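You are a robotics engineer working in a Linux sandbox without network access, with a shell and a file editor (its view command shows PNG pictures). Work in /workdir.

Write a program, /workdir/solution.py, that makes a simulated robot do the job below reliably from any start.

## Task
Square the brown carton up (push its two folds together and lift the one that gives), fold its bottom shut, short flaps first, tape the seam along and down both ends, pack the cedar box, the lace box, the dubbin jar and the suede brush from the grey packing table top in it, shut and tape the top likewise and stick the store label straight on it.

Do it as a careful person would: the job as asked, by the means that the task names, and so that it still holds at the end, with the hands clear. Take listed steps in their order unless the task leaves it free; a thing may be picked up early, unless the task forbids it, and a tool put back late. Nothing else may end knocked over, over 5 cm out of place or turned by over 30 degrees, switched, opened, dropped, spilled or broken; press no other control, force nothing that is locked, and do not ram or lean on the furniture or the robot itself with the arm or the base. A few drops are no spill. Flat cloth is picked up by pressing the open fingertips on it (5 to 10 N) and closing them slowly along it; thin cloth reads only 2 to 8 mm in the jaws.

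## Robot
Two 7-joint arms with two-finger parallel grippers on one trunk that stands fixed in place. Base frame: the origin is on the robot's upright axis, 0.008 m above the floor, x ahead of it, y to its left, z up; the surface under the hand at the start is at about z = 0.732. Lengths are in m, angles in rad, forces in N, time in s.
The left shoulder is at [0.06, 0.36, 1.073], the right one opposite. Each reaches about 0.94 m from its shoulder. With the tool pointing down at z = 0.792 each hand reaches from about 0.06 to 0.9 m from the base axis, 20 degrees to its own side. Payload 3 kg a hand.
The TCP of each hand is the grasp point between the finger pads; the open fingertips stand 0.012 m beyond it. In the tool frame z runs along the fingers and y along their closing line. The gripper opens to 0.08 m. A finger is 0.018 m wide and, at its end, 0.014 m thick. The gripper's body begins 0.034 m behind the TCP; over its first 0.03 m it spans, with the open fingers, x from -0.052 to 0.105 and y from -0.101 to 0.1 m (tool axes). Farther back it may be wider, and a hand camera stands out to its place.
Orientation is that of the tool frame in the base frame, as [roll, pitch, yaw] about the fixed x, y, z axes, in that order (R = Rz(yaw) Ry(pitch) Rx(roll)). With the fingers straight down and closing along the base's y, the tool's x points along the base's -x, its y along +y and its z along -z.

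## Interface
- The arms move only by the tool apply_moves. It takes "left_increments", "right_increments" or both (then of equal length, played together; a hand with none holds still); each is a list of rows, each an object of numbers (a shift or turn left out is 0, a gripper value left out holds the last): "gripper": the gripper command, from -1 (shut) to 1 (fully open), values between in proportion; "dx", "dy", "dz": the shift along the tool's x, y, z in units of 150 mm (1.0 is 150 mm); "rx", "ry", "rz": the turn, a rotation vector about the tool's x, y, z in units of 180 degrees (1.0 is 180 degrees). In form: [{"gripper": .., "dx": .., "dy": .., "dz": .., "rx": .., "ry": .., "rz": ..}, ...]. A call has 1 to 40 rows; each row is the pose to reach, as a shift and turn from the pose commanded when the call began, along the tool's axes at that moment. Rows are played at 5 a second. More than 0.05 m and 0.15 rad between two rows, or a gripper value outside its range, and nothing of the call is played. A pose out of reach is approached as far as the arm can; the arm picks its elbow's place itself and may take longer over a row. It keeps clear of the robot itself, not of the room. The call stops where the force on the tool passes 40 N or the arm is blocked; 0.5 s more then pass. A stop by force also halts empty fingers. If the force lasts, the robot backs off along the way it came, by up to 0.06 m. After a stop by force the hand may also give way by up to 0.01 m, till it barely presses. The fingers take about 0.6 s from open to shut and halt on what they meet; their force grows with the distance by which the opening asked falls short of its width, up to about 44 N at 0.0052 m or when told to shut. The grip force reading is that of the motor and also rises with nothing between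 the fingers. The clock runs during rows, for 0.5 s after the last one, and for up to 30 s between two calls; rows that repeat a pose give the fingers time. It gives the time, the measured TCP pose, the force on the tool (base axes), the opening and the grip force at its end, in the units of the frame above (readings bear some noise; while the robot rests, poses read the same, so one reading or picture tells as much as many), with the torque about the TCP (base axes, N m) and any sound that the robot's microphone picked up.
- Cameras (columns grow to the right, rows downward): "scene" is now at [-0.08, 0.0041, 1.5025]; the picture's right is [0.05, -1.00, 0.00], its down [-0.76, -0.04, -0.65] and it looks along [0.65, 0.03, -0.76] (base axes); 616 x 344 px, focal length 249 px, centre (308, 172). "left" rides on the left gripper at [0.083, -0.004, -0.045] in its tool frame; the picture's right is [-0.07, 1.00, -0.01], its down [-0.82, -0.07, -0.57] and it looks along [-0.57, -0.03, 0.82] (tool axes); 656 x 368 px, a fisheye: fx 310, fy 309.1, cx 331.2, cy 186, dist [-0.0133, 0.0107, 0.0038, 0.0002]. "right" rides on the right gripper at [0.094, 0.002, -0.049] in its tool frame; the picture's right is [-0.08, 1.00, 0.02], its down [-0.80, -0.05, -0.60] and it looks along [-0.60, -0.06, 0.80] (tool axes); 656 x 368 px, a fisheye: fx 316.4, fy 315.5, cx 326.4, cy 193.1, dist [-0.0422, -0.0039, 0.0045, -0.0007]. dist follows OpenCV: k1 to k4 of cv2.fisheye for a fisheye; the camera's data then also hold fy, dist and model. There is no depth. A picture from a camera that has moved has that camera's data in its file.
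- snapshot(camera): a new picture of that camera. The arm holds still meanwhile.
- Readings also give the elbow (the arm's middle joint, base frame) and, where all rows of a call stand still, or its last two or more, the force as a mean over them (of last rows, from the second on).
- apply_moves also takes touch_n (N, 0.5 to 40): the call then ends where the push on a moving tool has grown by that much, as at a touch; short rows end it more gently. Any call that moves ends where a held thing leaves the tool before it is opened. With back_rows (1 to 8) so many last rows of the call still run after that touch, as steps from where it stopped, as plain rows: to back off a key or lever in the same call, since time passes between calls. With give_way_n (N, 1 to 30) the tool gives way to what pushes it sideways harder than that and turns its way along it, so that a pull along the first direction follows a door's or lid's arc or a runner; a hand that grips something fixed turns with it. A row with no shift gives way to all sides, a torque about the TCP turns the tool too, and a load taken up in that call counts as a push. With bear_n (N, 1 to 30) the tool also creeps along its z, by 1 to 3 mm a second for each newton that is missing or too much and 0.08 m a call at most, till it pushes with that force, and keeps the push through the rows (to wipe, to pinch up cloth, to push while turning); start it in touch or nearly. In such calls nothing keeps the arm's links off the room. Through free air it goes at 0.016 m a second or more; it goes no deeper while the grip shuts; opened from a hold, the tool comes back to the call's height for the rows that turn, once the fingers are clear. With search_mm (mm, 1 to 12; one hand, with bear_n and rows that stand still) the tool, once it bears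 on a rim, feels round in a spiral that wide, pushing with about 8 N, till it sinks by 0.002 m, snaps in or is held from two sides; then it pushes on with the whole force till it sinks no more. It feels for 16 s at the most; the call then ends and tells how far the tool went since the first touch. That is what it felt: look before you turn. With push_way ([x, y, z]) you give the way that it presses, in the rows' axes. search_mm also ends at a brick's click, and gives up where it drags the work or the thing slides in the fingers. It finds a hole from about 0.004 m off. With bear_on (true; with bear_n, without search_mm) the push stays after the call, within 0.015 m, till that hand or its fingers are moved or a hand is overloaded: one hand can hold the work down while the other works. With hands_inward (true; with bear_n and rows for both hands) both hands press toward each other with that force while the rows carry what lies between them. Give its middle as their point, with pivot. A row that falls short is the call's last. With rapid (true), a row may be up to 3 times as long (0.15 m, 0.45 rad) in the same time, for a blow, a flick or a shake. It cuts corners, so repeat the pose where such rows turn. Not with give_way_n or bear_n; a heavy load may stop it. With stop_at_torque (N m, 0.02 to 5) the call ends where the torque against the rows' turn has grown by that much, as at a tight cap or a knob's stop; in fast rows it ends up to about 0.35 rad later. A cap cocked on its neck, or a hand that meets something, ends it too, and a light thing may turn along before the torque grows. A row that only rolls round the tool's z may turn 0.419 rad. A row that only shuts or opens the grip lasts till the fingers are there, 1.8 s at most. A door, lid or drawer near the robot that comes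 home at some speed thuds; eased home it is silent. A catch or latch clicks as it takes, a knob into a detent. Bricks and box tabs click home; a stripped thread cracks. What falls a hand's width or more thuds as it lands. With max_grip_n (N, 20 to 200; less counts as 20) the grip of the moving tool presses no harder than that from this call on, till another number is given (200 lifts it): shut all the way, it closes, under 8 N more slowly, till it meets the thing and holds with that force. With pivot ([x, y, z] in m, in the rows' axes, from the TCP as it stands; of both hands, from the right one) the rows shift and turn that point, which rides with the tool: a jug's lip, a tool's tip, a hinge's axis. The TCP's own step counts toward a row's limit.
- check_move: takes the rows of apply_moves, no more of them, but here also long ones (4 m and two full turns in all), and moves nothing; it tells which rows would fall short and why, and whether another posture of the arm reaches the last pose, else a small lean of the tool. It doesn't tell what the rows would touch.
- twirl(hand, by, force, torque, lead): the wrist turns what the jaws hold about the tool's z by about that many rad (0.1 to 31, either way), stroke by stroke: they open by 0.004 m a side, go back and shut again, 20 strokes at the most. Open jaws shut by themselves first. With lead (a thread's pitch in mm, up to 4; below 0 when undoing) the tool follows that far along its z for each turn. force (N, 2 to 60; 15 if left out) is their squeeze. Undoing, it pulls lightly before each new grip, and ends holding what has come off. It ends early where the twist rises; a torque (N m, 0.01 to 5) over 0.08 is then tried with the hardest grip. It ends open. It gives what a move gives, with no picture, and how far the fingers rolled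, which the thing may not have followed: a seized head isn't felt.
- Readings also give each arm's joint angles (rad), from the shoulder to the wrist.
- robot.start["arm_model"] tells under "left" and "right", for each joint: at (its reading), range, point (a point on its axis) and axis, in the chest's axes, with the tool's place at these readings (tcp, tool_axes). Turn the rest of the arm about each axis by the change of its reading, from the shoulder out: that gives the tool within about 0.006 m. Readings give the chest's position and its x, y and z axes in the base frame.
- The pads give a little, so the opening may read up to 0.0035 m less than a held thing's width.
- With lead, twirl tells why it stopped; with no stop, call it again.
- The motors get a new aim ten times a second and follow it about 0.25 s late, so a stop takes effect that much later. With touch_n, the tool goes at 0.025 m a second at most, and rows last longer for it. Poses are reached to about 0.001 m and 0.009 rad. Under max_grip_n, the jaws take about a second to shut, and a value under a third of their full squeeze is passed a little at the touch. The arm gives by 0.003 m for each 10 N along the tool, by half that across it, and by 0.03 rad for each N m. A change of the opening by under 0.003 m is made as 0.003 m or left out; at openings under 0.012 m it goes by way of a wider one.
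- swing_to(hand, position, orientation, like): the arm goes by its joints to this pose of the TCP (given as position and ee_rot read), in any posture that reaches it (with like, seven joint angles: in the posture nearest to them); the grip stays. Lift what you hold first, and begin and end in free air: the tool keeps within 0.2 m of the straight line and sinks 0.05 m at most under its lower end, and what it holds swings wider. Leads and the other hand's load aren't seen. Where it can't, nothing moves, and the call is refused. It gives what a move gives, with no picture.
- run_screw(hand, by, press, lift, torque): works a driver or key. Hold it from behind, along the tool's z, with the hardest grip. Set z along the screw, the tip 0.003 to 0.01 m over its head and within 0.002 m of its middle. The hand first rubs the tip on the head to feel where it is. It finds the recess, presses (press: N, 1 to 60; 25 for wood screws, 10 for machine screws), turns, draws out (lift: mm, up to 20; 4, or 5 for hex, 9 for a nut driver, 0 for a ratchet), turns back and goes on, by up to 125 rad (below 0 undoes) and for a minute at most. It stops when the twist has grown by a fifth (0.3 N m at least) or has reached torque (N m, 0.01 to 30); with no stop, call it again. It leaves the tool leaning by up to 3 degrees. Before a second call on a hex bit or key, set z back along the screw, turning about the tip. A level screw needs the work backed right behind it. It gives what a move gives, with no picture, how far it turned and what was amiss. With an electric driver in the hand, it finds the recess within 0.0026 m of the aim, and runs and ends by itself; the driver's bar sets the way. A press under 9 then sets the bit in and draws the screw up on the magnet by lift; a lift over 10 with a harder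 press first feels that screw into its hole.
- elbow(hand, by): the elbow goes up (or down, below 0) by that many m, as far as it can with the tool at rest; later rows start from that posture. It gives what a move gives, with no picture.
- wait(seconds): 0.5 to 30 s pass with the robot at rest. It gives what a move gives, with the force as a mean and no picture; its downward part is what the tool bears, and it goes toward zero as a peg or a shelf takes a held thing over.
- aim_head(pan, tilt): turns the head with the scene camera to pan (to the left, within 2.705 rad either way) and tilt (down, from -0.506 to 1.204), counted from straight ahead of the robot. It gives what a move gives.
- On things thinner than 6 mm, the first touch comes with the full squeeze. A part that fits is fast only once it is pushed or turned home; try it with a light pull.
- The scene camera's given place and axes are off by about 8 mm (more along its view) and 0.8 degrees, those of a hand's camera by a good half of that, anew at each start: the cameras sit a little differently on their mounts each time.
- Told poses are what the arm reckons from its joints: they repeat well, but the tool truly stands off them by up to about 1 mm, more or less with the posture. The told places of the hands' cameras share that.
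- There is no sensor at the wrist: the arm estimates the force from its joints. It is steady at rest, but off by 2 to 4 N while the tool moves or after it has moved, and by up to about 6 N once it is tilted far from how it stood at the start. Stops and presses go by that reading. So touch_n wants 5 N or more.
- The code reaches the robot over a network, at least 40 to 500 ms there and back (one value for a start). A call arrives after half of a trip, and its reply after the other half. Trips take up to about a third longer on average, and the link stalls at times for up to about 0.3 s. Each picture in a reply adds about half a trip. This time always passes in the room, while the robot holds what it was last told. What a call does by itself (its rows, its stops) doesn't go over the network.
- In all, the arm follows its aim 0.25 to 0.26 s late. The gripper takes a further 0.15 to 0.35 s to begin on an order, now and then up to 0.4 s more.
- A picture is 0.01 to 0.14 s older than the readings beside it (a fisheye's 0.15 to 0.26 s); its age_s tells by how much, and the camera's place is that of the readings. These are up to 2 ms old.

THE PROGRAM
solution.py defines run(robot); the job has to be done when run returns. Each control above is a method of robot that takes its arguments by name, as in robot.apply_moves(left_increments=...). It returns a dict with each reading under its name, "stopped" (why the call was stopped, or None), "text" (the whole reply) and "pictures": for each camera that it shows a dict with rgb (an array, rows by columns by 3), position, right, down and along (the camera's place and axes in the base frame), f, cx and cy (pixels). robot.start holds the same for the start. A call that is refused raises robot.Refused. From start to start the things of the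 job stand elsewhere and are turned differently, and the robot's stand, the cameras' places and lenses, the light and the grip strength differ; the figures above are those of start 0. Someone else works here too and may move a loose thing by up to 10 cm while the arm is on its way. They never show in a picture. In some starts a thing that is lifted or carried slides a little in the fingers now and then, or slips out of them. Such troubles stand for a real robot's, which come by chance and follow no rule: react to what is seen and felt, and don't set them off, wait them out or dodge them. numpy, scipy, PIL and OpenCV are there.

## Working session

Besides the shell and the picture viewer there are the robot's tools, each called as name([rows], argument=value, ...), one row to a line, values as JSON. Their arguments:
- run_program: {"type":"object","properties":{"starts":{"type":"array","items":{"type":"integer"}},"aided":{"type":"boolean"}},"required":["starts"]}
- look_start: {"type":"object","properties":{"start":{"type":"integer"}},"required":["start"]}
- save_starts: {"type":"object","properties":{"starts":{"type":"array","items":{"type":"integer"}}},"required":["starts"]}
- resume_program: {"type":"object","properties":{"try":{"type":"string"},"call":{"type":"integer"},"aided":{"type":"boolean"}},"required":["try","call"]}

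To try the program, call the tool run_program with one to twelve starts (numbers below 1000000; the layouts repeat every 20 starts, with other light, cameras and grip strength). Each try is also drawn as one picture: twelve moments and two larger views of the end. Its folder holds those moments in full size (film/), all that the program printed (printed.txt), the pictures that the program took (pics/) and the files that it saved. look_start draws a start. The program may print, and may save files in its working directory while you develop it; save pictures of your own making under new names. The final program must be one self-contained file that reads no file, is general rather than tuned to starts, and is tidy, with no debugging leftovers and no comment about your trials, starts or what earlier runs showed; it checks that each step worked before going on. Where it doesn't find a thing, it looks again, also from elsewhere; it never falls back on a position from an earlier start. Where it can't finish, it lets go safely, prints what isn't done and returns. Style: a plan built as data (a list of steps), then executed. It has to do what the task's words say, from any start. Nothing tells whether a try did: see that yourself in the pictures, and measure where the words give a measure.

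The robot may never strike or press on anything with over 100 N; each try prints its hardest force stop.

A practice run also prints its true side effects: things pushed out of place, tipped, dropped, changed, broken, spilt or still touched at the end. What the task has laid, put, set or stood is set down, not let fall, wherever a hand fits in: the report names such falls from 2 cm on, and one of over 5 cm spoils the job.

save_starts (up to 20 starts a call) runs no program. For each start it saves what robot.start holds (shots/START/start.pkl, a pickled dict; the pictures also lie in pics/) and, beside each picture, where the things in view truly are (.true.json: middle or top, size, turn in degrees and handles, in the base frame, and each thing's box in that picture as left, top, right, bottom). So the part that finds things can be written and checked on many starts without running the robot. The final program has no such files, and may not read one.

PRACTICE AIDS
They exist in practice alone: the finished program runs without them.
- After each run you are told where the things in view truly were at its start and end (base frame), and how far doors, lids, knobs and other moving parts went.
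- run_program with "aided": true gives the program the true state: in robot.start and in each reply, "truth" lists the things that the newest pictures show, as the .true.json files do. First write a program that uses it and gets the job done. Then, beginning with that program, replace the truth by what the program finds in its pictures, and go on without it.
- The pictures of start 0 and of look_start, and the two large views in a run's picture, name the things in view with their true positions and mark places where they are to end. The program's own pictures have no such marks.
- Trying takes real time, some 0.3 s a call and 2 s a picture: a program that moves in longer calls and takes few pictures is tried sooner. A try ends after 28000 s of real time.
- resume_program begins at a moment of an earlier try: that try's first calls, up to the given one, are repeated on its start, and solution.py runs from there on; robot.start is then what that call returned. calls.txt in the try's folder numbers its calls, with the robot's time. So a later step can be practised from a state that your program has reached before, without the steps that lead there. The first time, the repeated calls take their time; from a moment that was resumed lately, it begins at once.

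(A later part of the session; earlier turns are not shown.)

```bash
cd /workdir && cat src/40_camera.py src/45_shapes.py
```

```text
# ---------------------------------------------------------------- seeing

# How much a pixel is of a tint, from u = (r - g) / mean, w = (g - b) / mean and its light against the table's.
TINTS = {
    'grey': lambda u, w, light: ramp(np.hypot(u, w), 0.11, 0.04) * ramp(light, 0.35, 0.5),
    'tan': lambda u, w, light: ramp(w, 0.09, 0.22) * ramp(u, -0.06, 0.02) * ramp(u - w, 0.4, 0.2),
    'wood': lambda u, w, light: ramp(w, 0.06, 0.14) * ramp(u, -0.06, 0) * ramp(u - w, 0.3, 0.1) * ramp(light, 0.5, 0.8),
    'orange': lambda u, w, light: ramp(u + w, 0.75, 0.95) * ramp(w, 0.2, 0.35),
    'red': lambda u, w, light: ramp(u - w, 0.06, 0.3) * ramp(u, 0.05, 0.15),
    'scarlet': lambda u, w, light: ramp(u - w, 0.4, 0.7) * ramp(u, 0.4, 0.6),
    'blue': lambda u, w, light: ramp(-u - w, 0.08, 0.3) * ramp(w, 0.05, 0),
    'green': lambda u, w, light: ramp(w - u, 0.1, 0.35) * ramp(u, 0.02, -0.04) * ramp(w, 0, 0.08),
    'dark': lambda u, w, light: ramp(light, 0.85, 0.5) * ramp(np.hypot(u, w), 0.6, 0.35),
}
# Mixes of r, g and b in which a tint stands out against the table, shadows or not.
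CONTRASTS = {'tan': (0.4, 0.6, -1), 'red': (1, -1.5, 0.5), 'scarlet': (0.5, -1, 0.5), 'blue': (-0.7, -0.3, 1),
             'green': (-1, 1.5, -0.5), 'white': (0.15, 0.15, 0.15), 'paper': (-0.1, 0, 0.4)}


def commonest(hues):
    near = np.linalg.norm(hues[:, None] - hues, axis=2) < 0.025
    return np.median(hues[near[near.sum(1).argmax()]], axis=0)


class Camera:
    """What is learnt about a camera: its mounting error as a shift and a turn (rad), and the hue it gives to grey."""

    def __init__(self, doubt):
        self.doubt, self.error, self.hue = np.repeat(doubt, 3), np.zeros(6), None


class View:
    """One picture, with the pose of the hand that carried the camera."""

    def __init__(self, camera, picture, tool=None):
        self.camera, self.tool, self.layers = camera, tool, {}
        self.told_position = np.array(picture['position'], float)
        self.told_axes = np.array([picture['right'], picture['down'], picture['along']], float)
        self.focal = np.array([picture['f'], picture.get('fy', picture['f'])], float)
        self.centre = np.array([picture['cx'], picture['cy']], float)
        self.fisheye = np.r_[1, picture['dist']][::-1] if picture.get('model') == 'fisheye' else None
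        self.rgb = cv2.GaussianBlur(np.asarray(picture['rgb'], np.float32), (0, 0), 0.6) + 1
        hues, light = self.rgb / self.rgb.mean(2, keepdims=True), self.rgb.mean(2)
        if camera.hue is None:
            pixels = self.pixels(patch(0.3, 1.0, TABLE_HEIGHT, e=0.6, count=(15, 40)))
            column, row = pixels[self.shows(pixels)].astype(int).T
            camera.hue = commonest(np.vstack([np.ones(3), *(hue for hue in hues[row, column] if np.ptp(hue) < 0.3)]))
        grey = (np.abs(hues - camera.hue).max(2) < 0.04) & (light > 50)
        self.rgb /= camera.hue * np.median(np.append(light[grey], 150))

    @property
    def position(self):
        return self.told_position + self.camera.error[:3] @ self.told_axes

    @property
    def axes(self):
        return cv2.Rodrigues(self.camera.error[3:])[0] @ self.told_axes

    def pixels(self, points):
        q = (np.asarray(points, float) - self.position) @ self.axes.T
        if self.fisheye is None:
            return q[..., :2] / np.maximum(q[..., 2:], 0.01) * self.focal + self.centre
        off_axis = np.arctan2(np.hypot(q[..., 0], q[..., 1]), q[..., 2])[..., None]
        radius = off_axis * np.polyval(self.fisheye, np.minimum(off_axis, 1.2) ** 2)
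        return unit(q[..., :2]) * radius * self.focal + self.centre

    def shows(self, pixels, margin=1):
        inside = ((pixels > margin) & (pixels < np.array(self.rgb.shape[1::-1]) - 1 - margin)).all(-1)
        if self.fisheye is None:
            return inside
        return inside & (np.linalg.norm(pixels - self.centre, axis=-1) < 0.46 * self.rgb.shape[1] - margin)

    def tint(self, name):
        if name not in self.layers:
            r, g, b = cv2.split(self.rgb)
            light = (r + g + b) / 3 + 0.02
            self.layers[name] = TINTS[name]((r - g) / light, (g - b) / light, light)
        return self.layers[name]

    def contrast(self, name):
        return np.maximum(self.rgb @ np.float32(CONTRASTS[name]), -0.02)


def sample(image, pixels):
    return ndimage.map_coordinates(image, [pixels[..., 1], pixels[..., 0]], order=1, mode='nearest')


def tint_at(views, tint, points):
    """How much of that tint the views see at these points; nearer views count for more."""
    total, weights = 0, 1e-9
    for view in views:
        pixels = view.pixels(points)
        sight = view.position - points
        weight = view.shows(pixels) * np.abs(sight[..., 2]) / np.linalg.norm(sight, axis=-1) ** 3
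        total, weights = total + weight * sample(view.tint(tint), pixels), weights + weight
    return total / weights


def search(views, marks, around, reach, turns, cell, allowed=None):
    """The place within reach (e, s) of another that best shows the marks (tint, weight, points), and its score."""
    pad = int(max(np.linalg.norm(points[:, :2], axis=1).max() for _, _, points in marks) / cell) + 1
    e, s = (np.arange(-int(r / cell) - pad, int(r / cell) + pad + 1) * cell for r in reach)
    maps = {key: tint_at(views, key[0], around.world(lattice(e, s, key[1]))).astype(np.float32)
            for key in {(tint, points[0, 2]) for tint, _, points in marks}}
    rows, columns = len(e) - 2 * pad, len(s) - 2 * pad
    barred = 0 if allowed is None else 10 * ~allowed(around.world(lattice(e[pad:-pad], s[pad:-pad])))
    best = (None, -np.inf)
    for turn in turns:
        score = np.zeros((rows, columns), np.float32)
        for tint, weight, points in marks:
            for i, j, _ in np.rint(points @ rot(Z, turn).T / cell).astype(int) + pad:
                score += weight / len(points) * maps[tint, points[0, 2]][i:i + rows, j:j + columns]
        score = cv2.GaussianBlur(score, (0, 0), 0.6) - barred
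        i, j = np.unravel_index(score.argmax(), score.shape)
        if score[i, j] > best[1]:
            best = (around.shifted(e[i + pad], s[j + pad], turn=turn), float(score[i, j]))
    return best


def outline(view, solids, points, tangents, screens):
    """Which edge points lie on the solids' outline in that view, and the outward normals in the picture."""
    eye = view.position
    pixel = unit(np.cross(tangents, points - eye)) * np.linalg.norm(points - eye, axis=1)[:, None] / view.focal[0]
    covered = np.isfinite(first_hit(solids, eye, points + np.reshape([-2.5, -0.2, 0.2, 2.5], (4, 1, 1)) * pixel))
    outward = (covered[0] & ~covered[2] & ~covered[3]) * 1.0 - (covered[3] & ~covered[1] & ~covered[0])
    pixels = view.pixels(points)
    chosen = np.flatnonzero((outward != 0) & view.shows(pixels, 4))
    if view.tool is not None:
        screens = screens + [view.tool.world(solid) for solid in fingers(view.tool.width, 0.003)]
    chosen = chosen[first_hit(screens, eye, points[chosen]) > 1]
    return chosen, unit(view.pixels(points + outward[:, None] * pixel) - pixels)[chosen]


def nearest_edges(image, pixels, normals, span):
    """How many pixels outward of each point the image falls off most sharply, and whether it does at all."""
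    offsets = np.arange(-round(span) - 1.5, round(span) + 1.6, 0.5)
    lines = pixels[:, None] + offsets[:, None] * normals[:, None]
    profile = sum(sample(image, lines + shift * (normals[:, None, ::-1] * [1, -1])) for shift in (-1.2, 0, 1.2)) / 3
    fall, offsets = profile[:, :-4] - profile[:, 4:], offsets[2:-2]
    peaks = (fall[:, 1:-1] >= fall[:, :-2]) & (fall[:, 1:-1] > fall[:, 2:])
    best = (peaks * fall[:, 1:-1] * np.exp(-0.5 * (offsets[1:-1] / span) ** 2)).argmax(1) + 1
    before, peak, after = (fall[np.arange(len(best)), best + k] for k in (-1, 0, 1))
    shift = np.clip((after - before) / np.maximum(2 * peak - before - after, 1e-6), -1, 1) / 4
    return offsets[best] + shift, peak > max(0.025, 0.25 * np.percentile(peak, 75))


Fit = namedtuple('Fit', 'values agreement')


def fit_outline(views, shape, guess, doubt, tint, screens=(), spans=(0.02, 0.012, 0.006, 0.003, 0.002), loose=()):
    """Tune the values of shape(values), a list of solids, till their outline lies on the edges in the views.

    doubt tells how far each guess may be off. The errors of the loose cameras are tuned too.
    """
    doubts = np.concatenate([doubt, *(camera.doubt for camera in loose)])
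    prior = np.r_[guess, np.zeros(6 * len(loose))]
    state = np.concatenate([guess, *(camera.error for camera in loose)])

    def corners_at(state):
        for camera, error in zip(loose, state[len(guess):].reshape(-1, 6)):
            camera.error = error
        return corners_of(shape(state[:len(guess)]))

    a, b, share = edge_samples(shape(guess), np.ptp(corners_at(state), axis=0).max() / 30)
    agreement = 0.0
    for span in spans:
        corners, solids, matches = corners_at(state), shape(state[:len(guess)]), []
        points = corners[a] + share * (corners[b] - corners[a])
        for view in views:
            chosen, normals = outline(view, solids, points, corners[b] - corners[a], list(screens))
            if len(chosen) > 3:
                scale = view.focal[0] / np.linalg.norm(points.mean(0) - view.position)
                pixels = view.pixels(points[chosen])
                offsets, found = nearest_edges(view.contrast(tint), pixels, normals, max(2.0, span * scale))
                matches.append((view, chosen, normals, pixels + offsets[:, None] * normals, found, max(0.6, span * scale / 4)))
        if not matches:
            break

        def misses(state):
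            corners = corners_at(state)
            points = corners[a] + share * (corners[b] - corners[a])
            return np.concatenate([((view.pixels(points[chosen]) - targets) * normals).sum(1)
                                   for view, chosen, normals, targets, _, _ in matches])

        miss, found = misses(state), np.concatenate([m[4] for m in matches])
        leeway = np.concatenate([np.full(len(m[1]), m[5]) for m in matches])
        slopes = np.column_stack([(misses(state + 0.01 * nudge) - miss) / 0.01 for nudge in np.diag(doubts)])
        change = np.zeros(len(state))
        for widening in (4, 3, 2, 1.5, 1, 1):
            weights = found / (1 + ((miss + slopes @ change) / (widening * leeway)) ** 2) ** 2
            change = -np.linalg.solve(slopes.T @ (weights[:, None] * slopes) + np.eye(len(state)),
                                      slopes.T @ (weights * miss) + (state - prior) / doubts)
        state = state + change * doubts
        agreement = float(np.mean(found & (np.abs(misses(state)) < 1.5)))
    return Fit(state[:len(guess)], agreement)


# ---------------------------------------------------------------- what things look like

def fingers(width, margin=0.0):
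    """The two fingers in the tool frame."""
    inner, half = width / 2 - margin, 0.0095 + margin
    section = [(inner, TIP + margin), (inner + 0.014 + 2 * margin, TIP + margin), (inner + 0.024 + 2 * margin, -0.036), (inner, -0.036)]
    return [prism([(-half, side * y, z) for y, z in section], (2 * half, 0, 0)) for side in (1, -1)]


@functools.lru_cache(None)
def hand_points(width):
    """Points that outline a hand in the tool frame: fingers, palm, plug, camera and wrist."""
    return wireframe(fingers(width) + [block(0.042, 0.204, -0.06, foot=-0.035), block(0.06, 0.204, -0.105, foot=-0.06),
                                       block(0.024, 0.03, -0.09, -0.04, foot=-0.045),
                                       block(0.04, 0.034, -0.09, 0.099, foot=-0.052), drum(0.05, -0.27, foot=-0.105)])


def carton_panels(angle, lower, upper):
    """Walls and flaps about the carton's middle, with the long walls along x and the creases between them along z.

    angle is that between the walls. lower and upper tell how far the flaps are folded in, in the order -y, +x, +y, -x.
    """
    slant = SHORT / 2 * np.array([cos(angle), sin(angle), 0])
    corners = [-LONG / 2 * X - slant, LONG / 2 * X - slant, LONG / 2 * X + slant, -LONG / 2 * X + slant]
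    panels = []
    for k, (start, end) in enumerate(zip(corners, corners[1:] + corners[:1])):
        along = unit(end - start)
        out = np.array([along[1], -along[0], 0])
        crease, slot = WALL / 2 - BOARD * (k % 2), (0.001, 0.004)[k % 2] * along
        panels.append(prism([start - crease * Z, end - crease * Z, end + crease * Z, start + crease * Z], BOARD * out))
        for up, fold in ((-Z, lower[k]), (Z, upper[k])):
            a, b = start + slot + crease * up, end - slot + crease * up
            reach = (FLAP - 0.001) * (cos(fold) * up - sin(fold) * out)
            panels.append(prism([a, b, b + reach, a + reach], BOARD * (cos(fold) * out + sin(fold) * up)))
    return panels


def lying_carton(angle):
    middle = (BOARD + SHORT / 2 * sin(angle)) * Z
    return [panel[..., [0, 2, 1]] + middle for panel in carton_panels(angle, [0] * 4, [0] * 4)]


def standing_carton(rim, angle, flaps):
    lower = [0 if rim == RIM_ON_FLAPS else 90] * 4
    return [panel + (rim - WALL / 2) * Z for panel in carton_panels(angle, lower, flaps)]


def box_kind(tint, length, width, height):
    return Kind([(tint, 1, border(length - 0.005, width - 0.005, height)),
                 (tint, -0.5, patch(length - 0.03, width - 0.03, height)),
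                 (tint, -1, border(length + 0.05, width + 0.05, height))],
                0.005, 180, 0.12, [block(length, width, height)], tint)


def store_box_kind(tint):
    return Kind([(tint, 1, patch(0.21, 0.28, 0.138)), (tint, -1, patch(0.15, 0.37, 0.138, count=(5, 2))),
                 (tint, 1, patch(0, 0.28, 0.012, e=-0.115, count=(1, 8))),
                 (tint, -1, patch(0, 0.28, 0, e=-0.135, count=(1, 8)))],
                0.012, 50, 0.6, [block(0.24, 0.31, 0.14)])


def leaflet_marks(up, weight, *lefts):
    return 'tan', weight, lattice(up * cos(63), lefts, up * sin(63))[0]


# How a thing is found and what room it takes: its marks, the grain and the turns of the search for them, the least
# score that counts, its solids, and the tint and the solids (if others) whose outline tells its place exactly.
Kind = namedtuple('Kind', 'marks cell sweep least solids tint outline', defaults=[None, None])
KINDS = {
    'table': Kind(
        [('grey', 1, patch(0, TABLE_WIDTH - 0.04, 0, e=0.02, count=(1, 30))),
         ('grey', -1, patch(0, TABLE_WIDTH - 0.04, 0, e=-0.035, count=(1, 30))),
         ('grey', 0.5, patch(0.3, TABLE_WIDTH - 0.04, 0, e=0.17, count=(8, 2))),
         ('grey', -0.5, patch(0.3, TABLE_WIDTH + 0.04, 0, e=0.17, count=(8, 2)))],
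        0.016, 70, 0.3, []),
    'blue store box': store_box_kind('blue'),
    'green store box': store_box_kind('green'),
    'leaflet': Kind(
        [leaflet_marks(0.05, 1, 0.125, 0.1, 0.075, -0.065, -0.1, -0.135), leaflet_marks(0.05, -1, 0.18, 0.02, -0.02, -0.18),
         leaflet_marks(0.0, -0.5, 0.1, 0, -0.1), leaflet_marks(0.095, -0.5, 0.15, 0.05, -0.12, -0.15),
         leaflet_marks(0.135, 1, 0.15, 0.05, -0.05), leaflet_marks(0.225, 0.5, 0.15, 0.05, -0.05, -0.15)],
        0.012, 70, 0.8, [prism([(0, -0.21, 0), (0.195, -0.21, 0), (0.136, -0.21, 0.268)], 0.42 * Y)], 'white'),
    'flat carton': Kind(
        [('tan', 1, patch(0.33, 0.21, FLAT_THICKNESS, count=(7, 5))),
         ('tan', -1, border(0.41, 0.29, FLAT_THICKNESS, count=(10, 8)))],
        0.015, 180, 0.5, lying_carton(2), 'tan'),
    'tape gun': Kind(
        [('scarlet', 1, ring(0.025, 0.056, 0.036, 0.009)), ('orange', 1, ring(0.046, 0.056, 0.036, 0.009)),
         ('scarlet', 1, patch(0.11, 0.008, 0.044, -0.09, -0.017, (8, 2)))],
        0.008, 360, 1.2,
        [drum(0.055, GUN_WIDTH, 0.036, 0.009), block(0.135, 0.022, 0.044, -0.087, GUN_HANDLE_Y, 0.014),
         block(0.085, 0.038, 0.055, 0.108, -0.041)],
        'scarlet', [drum(0.037, 0.056, 0.036, 0.009, 0.055), block(0.13, 0.022, 0.044, -0.088, -0.017, 0.014)]),
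    'label': Kind(
        [('dark', 1, patch(0.02, 0.09, FEEDER_HEIGHT, e=-0.068)), ('dark', 1, patch(0.07, 0.088, FEEDER_HEIGHT, -0.04, 0, (5, 2))),
         ('grey', 1, patch(0.05, 0.045, FEEDER_HEIGHT, e=0.012)), ('green', 0.5, patch(0.004, 0.045, FEEDER_HEIGHT, -0.033, 0, (2, 6)))],
        0.007, 360, 1.2, [block(0.115, 0.12, FEEDER_HEIGHT, e=-0.04)],
        'white', [block(LABEL_LENGTH, LABEL_WIDTH, FEEDER_HEIGHT, foot=FEEDER_HEIGHT - 0.0005)]),
    'cedar box': box_kind('red', *GOODS['cedar box'].size),
    'lace box': box_kind('blue', *GOODS['lace box'].size),
    'dubbin jar': Kind(
        [('green', 1, ring(0.021, 0.044)), ('green', -1, ring(0.055, 0.044))],
        0.005, 1, 0.25, [drum(0.026, 0.044)], 'green'),
    'suede brush': Kind(
        [('wood', 1, patch(0.09, 0.022, 0.032, count=(8, 3))), ('wood', -1, border(0.145, 0.08, 0.032))],
        0.005, 180, 0.35, [block(*GOODS['suede brush'].size)], 'tan', [block(0.108, 0.035, 0.03, foot=0.014)]),
}


def find(name, views, around, reach, allowed=None, screens=()):
    """Where the views show that thing within reach (e, s) of a place, or None."""
    kind = KINDS[name]
    step = np.degrees(2 * kind.cell / max(np.linalg.norm(points[:, :2], axis=1).max() for _, _, points in kind.marks))
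    place, _ = search(views, kind.marks, around, reach, np.arange(-kind.sweep / 2, kind.sweep / 2, step), kind.cell, allowed)
    place, score = search(views, kind.marks, place, [3 * kind.cell] * 2, np.linspace(-step, step, 9), kind.cell / 2)
    if score < kind.least:
        return None
    if kind.tint:
        fit = fit_outline(views, lambda v: Place(v[:3], v[3]).put(kind.outline or kind.solids), place.values,
                          [0.02, 0.02, 0.0002, 8], kind.tint, screens, spans=(2 * kind.cell, kind.cell, 0.003, 0.002))
        place = Place(fit.values[:3], fit.values[3])
        place.info = (score, fit.agreement)  # DEV
    else: place.info = (score, 0)  # DEV
    return place
```

```bash
cd /workdir && cat src/50_layout.py src/55_bench.py
```

```text
# ---------------------------------------------------------------- making room

SHOULDER = {hand: np.array([0.06, 0.36 * SIDE[hand], 1.073]) for hand in HANDS}
ARM_FOLDED, ARM_STRETCHED = 0.215, 0.712      # from the shoulder to the wrist
TUBE_TURN, STAND_TURN = -60, -90              # of the lying and of the newly stood carton, from the work place
SPREAD = (-55, 0, -55, 0)                     # the top flaps while the carton is packed


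def slack(hand, points, directions):
    """How much an arm has to spare, folding or stretching, with its TCP at the points and its fingers along the directions."""
    arm = points - 0.207 * directions - SHOULDER[hand]
    axial = (arm * directions).sum(-1)
    length = np.hypot(axial, np.sqrt((arm ** 2).sum(-1) - axial ** 2) - 0.088)
    return np.min(np.minimum(length - ARM_FOLDED, ARM_STRETCHED - length))


def slack_at(place, poses):
    """The least slack of {hand: poses} that are given about the origin and carried out at that place."""
    return min(slack(hand, place.world([pose.p for pose in path]), np.array([pose.R[:, 2] for pose in path]) @ place.axes)
               for hand, path in poses.items())


def ease(hand, pose, solids):
    """The least margin that a pose leaves: to the solids, to the arm's reach and to the stops of the wrist."""
    twist = np.degrees(tip_and_twist(hand, pose.R)[2])
    from_middle = abs(twist - heading(pose.p - SHOULDER[hand]) - 180 + 45 * SIDE[hand])
    from_stop = min(164 - from_middle, abs(wrap(twist - WRIST_STOP[hand])))
    return min(clearance(pose.world(hand_points(pose.width)), solids), slack(hand, pose.p, pose.R[:, 2]), from_stop / 1000)


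def underside(*clouds):
    """Of many points, the lowest over each small square of the table."""
    points = np.vstack(clouds)
    points = points[np.argsort(points[:, 2])]
    return points[np.unique(np.rint(points[:, :2] / 0.015), axis=0, return_index=True)[1]]


def swept(poses):
    return [pose.world(hand_points(pose.width or 0)) for path in poses.values() for pose in path]


def on_table(table, points):
    """How far points lie inside the table's front and side edges."""
    local = table.local(points)
    return np.minimum(local[..., 0], TABLE_WIDTH / 2 - np.abs(local[..., 1]))


def lack(margin, wanted):
    return (np.maximum(wanted - np.asarray(margin), 0) / 0.01) ** 2


def squaring_needs():
    """The poses that squaring up takes, and the room, about the flat carton."""
    pairs = [prising(ORIGIN, 2, -0.02), prising(ORIGIN, 2, 0.012), prising(ORIGIN, 45, 0),
             overbending(ORIGIN, 90, 0, 25, 12, 0, 0), overbending(ORIGIN, 130, 0, 42, 12, 0, 0)]
    poses = dict(zip(HANDS, zip(*pairs)))
    return poses, underside(patch(FLAT_LENGTH, TUBE_LENGTH, 0, count=(13, 9)), *swept(poses))


@functools.lru_cache(None)
def working_needs():
    """The poses that all later steps take, and the room, about the work place."""
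    rim, tube = ORIGIN.shifted(z=RIM_UPRIGHT), ORIGIN.shifted(turn=TUBE_TURN)
    pairs = [clamping(ORIGIN, angle, below, squeeze, 0) for below, angles in ((0.025, range(0, 91, 15)), (0.088, range(90, 181, 15)))
             for angle in angles for squeeze in (0, -0.015)]
    pairs += [prising(tube.shifted(0.04), 62, -0.03), spreading(rim, 105)]
    pairs += [tuple(on_long_flap(rim, hand, -80) for hand in HANDS)]
    pairs += [on_top_short_flaps(rim, angle, 0.02) for angle in (0, 119)]
    guns = [taping(ORIGIN.shifted(z=height + BOARD), *stage) for height in (RIM_ON_FLAPS, RIM_UPRIGHT)
            for stage in ((0.14, -0.055, 88), (0.14, 0.03, 88), (0.02, 0.012, 88), (-0.11, 0.012, 40), (-0.14, -0.05, 35))]
    left, right = zip(*pairs)
    poses = {'left': left, 'right': [*right, *guns, upending(tube.shifted(s=-0.05), 0.135, 0, 0)]}
    gun = wireframe(KINDS['tape gun'].solids)
    cartons = [tube.world(wireframe(lying_carton(62))), wireframe(standing_carton(RIM_UPRIGHT, 90, (-105, 0, -105, 0))),
               *(ring(radius, 0, count=32) for radius in np.arange(0.01, 0.17, 0.03))]
    return poses, underside(*swept(poses), *(gun_in_hand(pose, GUN_SEAT, gun) for pose in guns), *cartons)


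def sliding_path(start, goal, count=7):
    """The flat carton on its way; it gets clear of its neighbours before most of the turn."""
    return [start.toward(goal, min(1.5 * share, 1), share ** 1.5) for share in np.linspace(0, 1, count)]


def solids_of(things, names):
    return [solid for name in names for solid in things[name].put(KINDS[name].solids)]


def in_the_way(things, name, room):
    return clearance(room, solids_of(things, [name])) < 0.015


def cheapest(places, first_costs, further_cost):
    """The place of the least whole cost; the further cost is worked out only where it can matter."""
    best, least = None, np.inf
    for k in np.argsort(first_costs)[:600]:
        if first_costs[k] >= least:
            break
        cost = first_costs[k] + further_cost(places[k])
        if cost < least:
            best, least = places[k], cost
    return best


def choose_work_place(things):
    table, (poses, room) = things['table'], working_needs()
    fixtures = solids_of(things, FIXTURES)
    places = [Place((x, y, table.origin[2]), yaw)
              for x in np.arange(0.44, 0.65, 0.01) for y in np.arange(0.02, 0.34, 0.01) for yaw in (-6, -3, 0, 4)]
    costs = [lack(slack_at(place, poses), 0.025) + lack(on_table(table, place.world(patch(LONG, SHORT, 0))).min(), 0.02)
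             + 8 * np.linalg.norm(place.origin[:2] - (0.55, 0.08)) + 0.03 * abs(place.yaw) for place in places]
    return cheapest(places, costs, lambda place: lack(clearance(place.world(room), fixtures), 0.03)
                    + 0.3 * sum(in_the_way(things, name, place.world(room)) for name in GOODS))


def choose_squaring_place(things, work):
    table, flat, (poses, room) = things['table'], things['flat carton'], squaring_needs()
    fixtures, sheet = solids_of(things, FIXTURES), border(FLAT_LENGTH, TUBE_LENGTH, 0.01, (14, 8))
    gap = min(clearance(flat.world(sheet), fixtures), 0.01)
    staying = [name for name in GOODS if not in_the_way(things, name, work.world(working_needs()[1]))]
    places = [flat] + [Place(work(e, s), yaw) for e in np.arange(-0.1, 0.11, 0.02) for s in np.arange(-0.1, 0.15, 0.01)
                       for yaw in range(-120, -59, 10)]
    costs = [lack(slack_at(place, poses), 0.03) + lack(on_table(table, place.world(patch(0.4, WALL, 0))).min(), 0.025)
             + 3 * place.distance(work) + (wrap(place.yaw + 85) / 40) ** 4 + 0.4 * (place is not flat)
             + place.distance(flat) + abs(wrap(place.yaw - flat.yaw)) / 200 for place in places]

    def further_cost(place):
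        way = np.vstack([step.world(sheet) for step in sliding_path(flat, place)])
        return (lack(clearance(place.world(room), fixtures), 0.022) + lack(clearance(way, fixtures), gap)
                + 0.3 * sum(in_the_way(things, name, np.vstack([way, place.world(room)])) for name in staying))

    return cheapest(places, costs, further_cost)


def room_needed(things, squaring, work):
    sheet = patch(FLAT_LENGTH, TUBE_LENGTH, 0, count=(13, 9))
    return underside(work.world(working_needs()[1]), squaring.world(squaring_needs()[1]),
                     *(step.world(sheet) for step in sliding_path(things['flat carton'], squaring)))


def grip_turns(name):
    return range(0, 360, 30 if name == 'dubbin jar' else 180)


def easiest_grip(name, place, solids):
    """The turn of the hand that takes a thing best for packing, and the margin that it leaves."""
    margins = {turn: ease('left', gripping(name, place, turn), solids) for turn in grip_turns(name)}
    turn = max(margins, key=lambda turn: min(margins[turn], 0.02) - abs(wrap(place.yaw + turn - 90)) / 1e5)
    return turn, margins[turn]


def round_open_carton(things, name, work):
    """What stands on the table when a thing's turn to be packed has come."""
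    order = list(GOODS)
    return solids_of(things, [*FIXTURES, *order[order.index(name) + 1:]]) + work.put([block(LONG + 0.03, SHORT + 0.15, RIM_UPRIGHT + FLAP)])


def can_stay(things, name, room, work):
    return not in_the_way(things, name, room) and easiest_grip(name, things[name], round_open_carton(things, name, work))[1] > 0.007


def choose_parking(things, name, room, work, margin):
    """The nearest spot out of the way from which a thing can be packed, with the turn and lean of a grip to get it there."""
    table, place, shape = things['table'], things[name], KINDS[name].solids
    now = solids_of(things, [other for other in things if other != name])
    later, outline_points = round_open_carton(things, name, work), wireframe(shape)
    grips = [(turn, lean) for lean in (8, 0, 20, -15, 32, -30) for turn in grip_turns(name)
             if ease('left', gripping(name, place, turn, lean), now) > margin][:8]
    spots = [table.shifted(e, s, turn=turn) for e in np.arange(0.05, 0.5, 0.02) for s in np.arange(-0.1, 0.56, 0.02)
             for turn in range(0, 360, 30)]
    low = cKDTree(room[room[:, 2] < table.origin[2] + GOODS[name].size[2] + 0.007, :2])
    for spot in sorted(spots, key=lambda spot: spot.distance(place) + abs(wrap(spot.yaw - place.yaw)) / 2000) if grips else ():
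        points = spot.world(outline_points)
        if (on_table(table, points).min() > 0.015 + margin and low.query(points[:, :2])[0].min() > 0.022
                and clearance(points, now) > 0.012 + 2 * margin and easiest_grip(name, spot, later)[1] > 0.016):
            for grip in grips:
                if ease('left', gripping(name, spot, *grip), now) > margin:
                    return spot, grip
    return None


# ---------------------------------------------------------------- the robot at the table

Carton = namedtuple('Carton', 'place angle flaps rim face')


def lookout(hand, forward=0.0, inward=0.0):
    return Pose(np.array([0.38 + forward, (0.47 - inward) * SIDE[hand], 1.15]), upright(180), JAW_LIMIT)


def watching(hand, place):
    """A hand above and beside a place, with its camera turned on it."""
    return Pose(place(z=0.33) + 0.23 * SIDE[hand] * Y, leaning(-SIDE[hand] * Y, 10, SIDE[hand] * Y), JAW_LIMIT)


class Bench:
    """The robot, and what it knows about the things on the table."""

    def __init__(self, robot):
        self.arms = Arms(robot)
        self.cameras = {'left': Camera((0.003, 0.005)), 'right': Camera((0.003, 0.005)), 'scene': Camera((0.006, 0.01))}
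        self.things = {}       # the place of each thing
        self.put_back = {}     # how each hand can be rid of its load
        self.carton = self.work = self.squaring = None

    def look(self, *names):
        views = []
        for name in names or self.cameras:
            picture = self.arms.call('snapshot', camera=name)['pictures'][name]
            tool = self.arms.pose(name).jaws(self.arms.width(name)) if name in HANDS else None
            views.append(View(self.cameras[name], picture, tool))
        return views

    def watch(self, place, hands=HANDS):
        self.arms.go({hand: [watching(hand, place)] for hand in hands}, hold=1)
        return self.look(*hands, 'scene')

    def overviews(self, hands=HANDS):
        """Views of the whole table, from one standpoint after another."""
        for forward, inward in ((0, 0), (0.2, 0.1), (0.12, 0.27)):
            self.arms.go({hand: [lookout(hand, forward, inward)] for hand in hands}, hold=1)
            yield self.look(*hands, 'scene')

    def rise(self, *hands):
        """Take hands straight up, clear of all that is on the table."""
        height = self.things['table'].origin[2] + 0.29 if 'table' in self.things else 1.04
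        low = {hand: height - self.arms.aim[hand].p[2] for hand in hands if self.arms.aim[hand].p[2] < height}
        if low:
            self.arms.go({hand: [self.arms.aim[hand].moved(up * Z)] for hand, up in low.items()})
            self.arms.settle(*low)

    def find(self, name, views, near=None):
        """Look for a thing near a place or on the whole table, and note where it is."""
        table = self.things['table']
        others = solids_of(self.things, [other for other in self.things if other != name and other not in GOODS])
        if self.carton:
            others += self.carton.place.put([block(LONG, SHORT, RIM_UPRIGHT)])

        def allowed(points):
            return (on_table(table, points) > 0) & (clearance(points[..., None, :] + 0.004 * Z, others) > 0.005)

        around, reach = (near, (0.13, 0.13)) if near else (table.shifted(0.28), (0.28, TABLE_WIDTH / 2))
        place = find(name, views, around, reach, allowed)
        if place:
            self.things[name] = place
        return place

    def seek(self, name, hands):
        """Look for a thing all over the table."""
        self.rise(*hands)
        if not any(self.find(name, views) for views in self.overviews(hands)):
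            raise Trouble(f'the {name} is nowhere to be seen')

    def hover(self, hand, name, hold, heights):
        """Bring a hand down toward the pose hold(place) at a thing, and find the thing anew from each of the heights."""
        self.rise(hand)
        for _ in range(5):
            for height in heights:
                expected = self.things[name]
                pose = hold(expected).moved(height * Z).jaws(JAW_LIMIT)
                self.arms.move(hand, pose.moved(max(0, self.arms.aim[hand].p[2] - pose.p[2]) * Z), pose, hold=1)
                place = self.find(name, self.look(hand), near=expected)
                if not (place and place.distance(expected) < 0.02 and abs(wrap(place.yaw - expected.yaw)) < 15):
                    break
            else:
                return place
            self.rise(hand)
            if place is None:
                self.seek(name, [hand])
        raise Trouble(f'the {name} does not stay where it is seen')

    def see_flat_carton(self):
        last = self.things['flat carton']
        for views in itertools.chain([self.watch(last)], self.overviews()):
            place = find('flat carton', views, last, (0.2, 0.2))
            if place:
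                self.things['flat carton'] = place
                return place
        raise Trouble('the flat carton is nowhere to be seen')

    def fit_carton(self, shape, guess, doubt, hands):
        """The place of the carton and the values for which shape(*values) looks like it."""
        last, points = self.carton.place, corners_of(shape(*guess)[::3])
        points = points + 0.012 * unit(points.mean(0) - points)
        marks = [('tan', 1, point[None]) for point in points[::4]]
        for views in itertools.chain([self.watch(last, hands)], self.overviews(hands)):
            for reach in (0, 0.15):
                place = search(views, marks, last, (reach, reach), range(-40, 41, 5), 0.01)[0] if reach else last
                fit = fit_outline(views, lambda v: Place([v[0], v[1], last.origin[2]], v[2]).put(shape(*v[3:])),
                                  [*place.origin[:2], place.yaw, *guess], [0.02, 0.02, 8, *doubt], 'tan')
                self.fit = fit  # DEV
                if fit.agreement > 0.55:
                    return Place([*fit.values[:2], last.origin[2]], fit.values[2]), fit.values[3:]
        raise Trouble('the carton does not look as it should')

    def see_tube(self):
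        place, (angle,) = self.fit_carton(lying_carton, [self.carton.angle], [10], HANDS)
        self.carton = self.carton._replace(place=place, angle=angle)
        return self.carton

    def see_carton(self, rim, flaps, angle=90, hands=HANDS):
        """Measure the standing carton, given the height of its rim and about how its upper flaps stand."""
        place, (angle, *flaps) = self.fit_carton(lambda angle, *flaps: standing_carton(rim, angle, flaps), [angle, *flaps],
                                                 [2 if angle == 90 else 8, *(1 if flap == 90 else 10 for flap in flaps)], hands)
        self.carton = Carton(place, angle, np.array(flaps), place.shifted(z=rim), place.shifted(z=rim + BOARD))
        return self.carton


def expect(condition, complaint):
    if not condition:
        raise Trouble(complaint)
```

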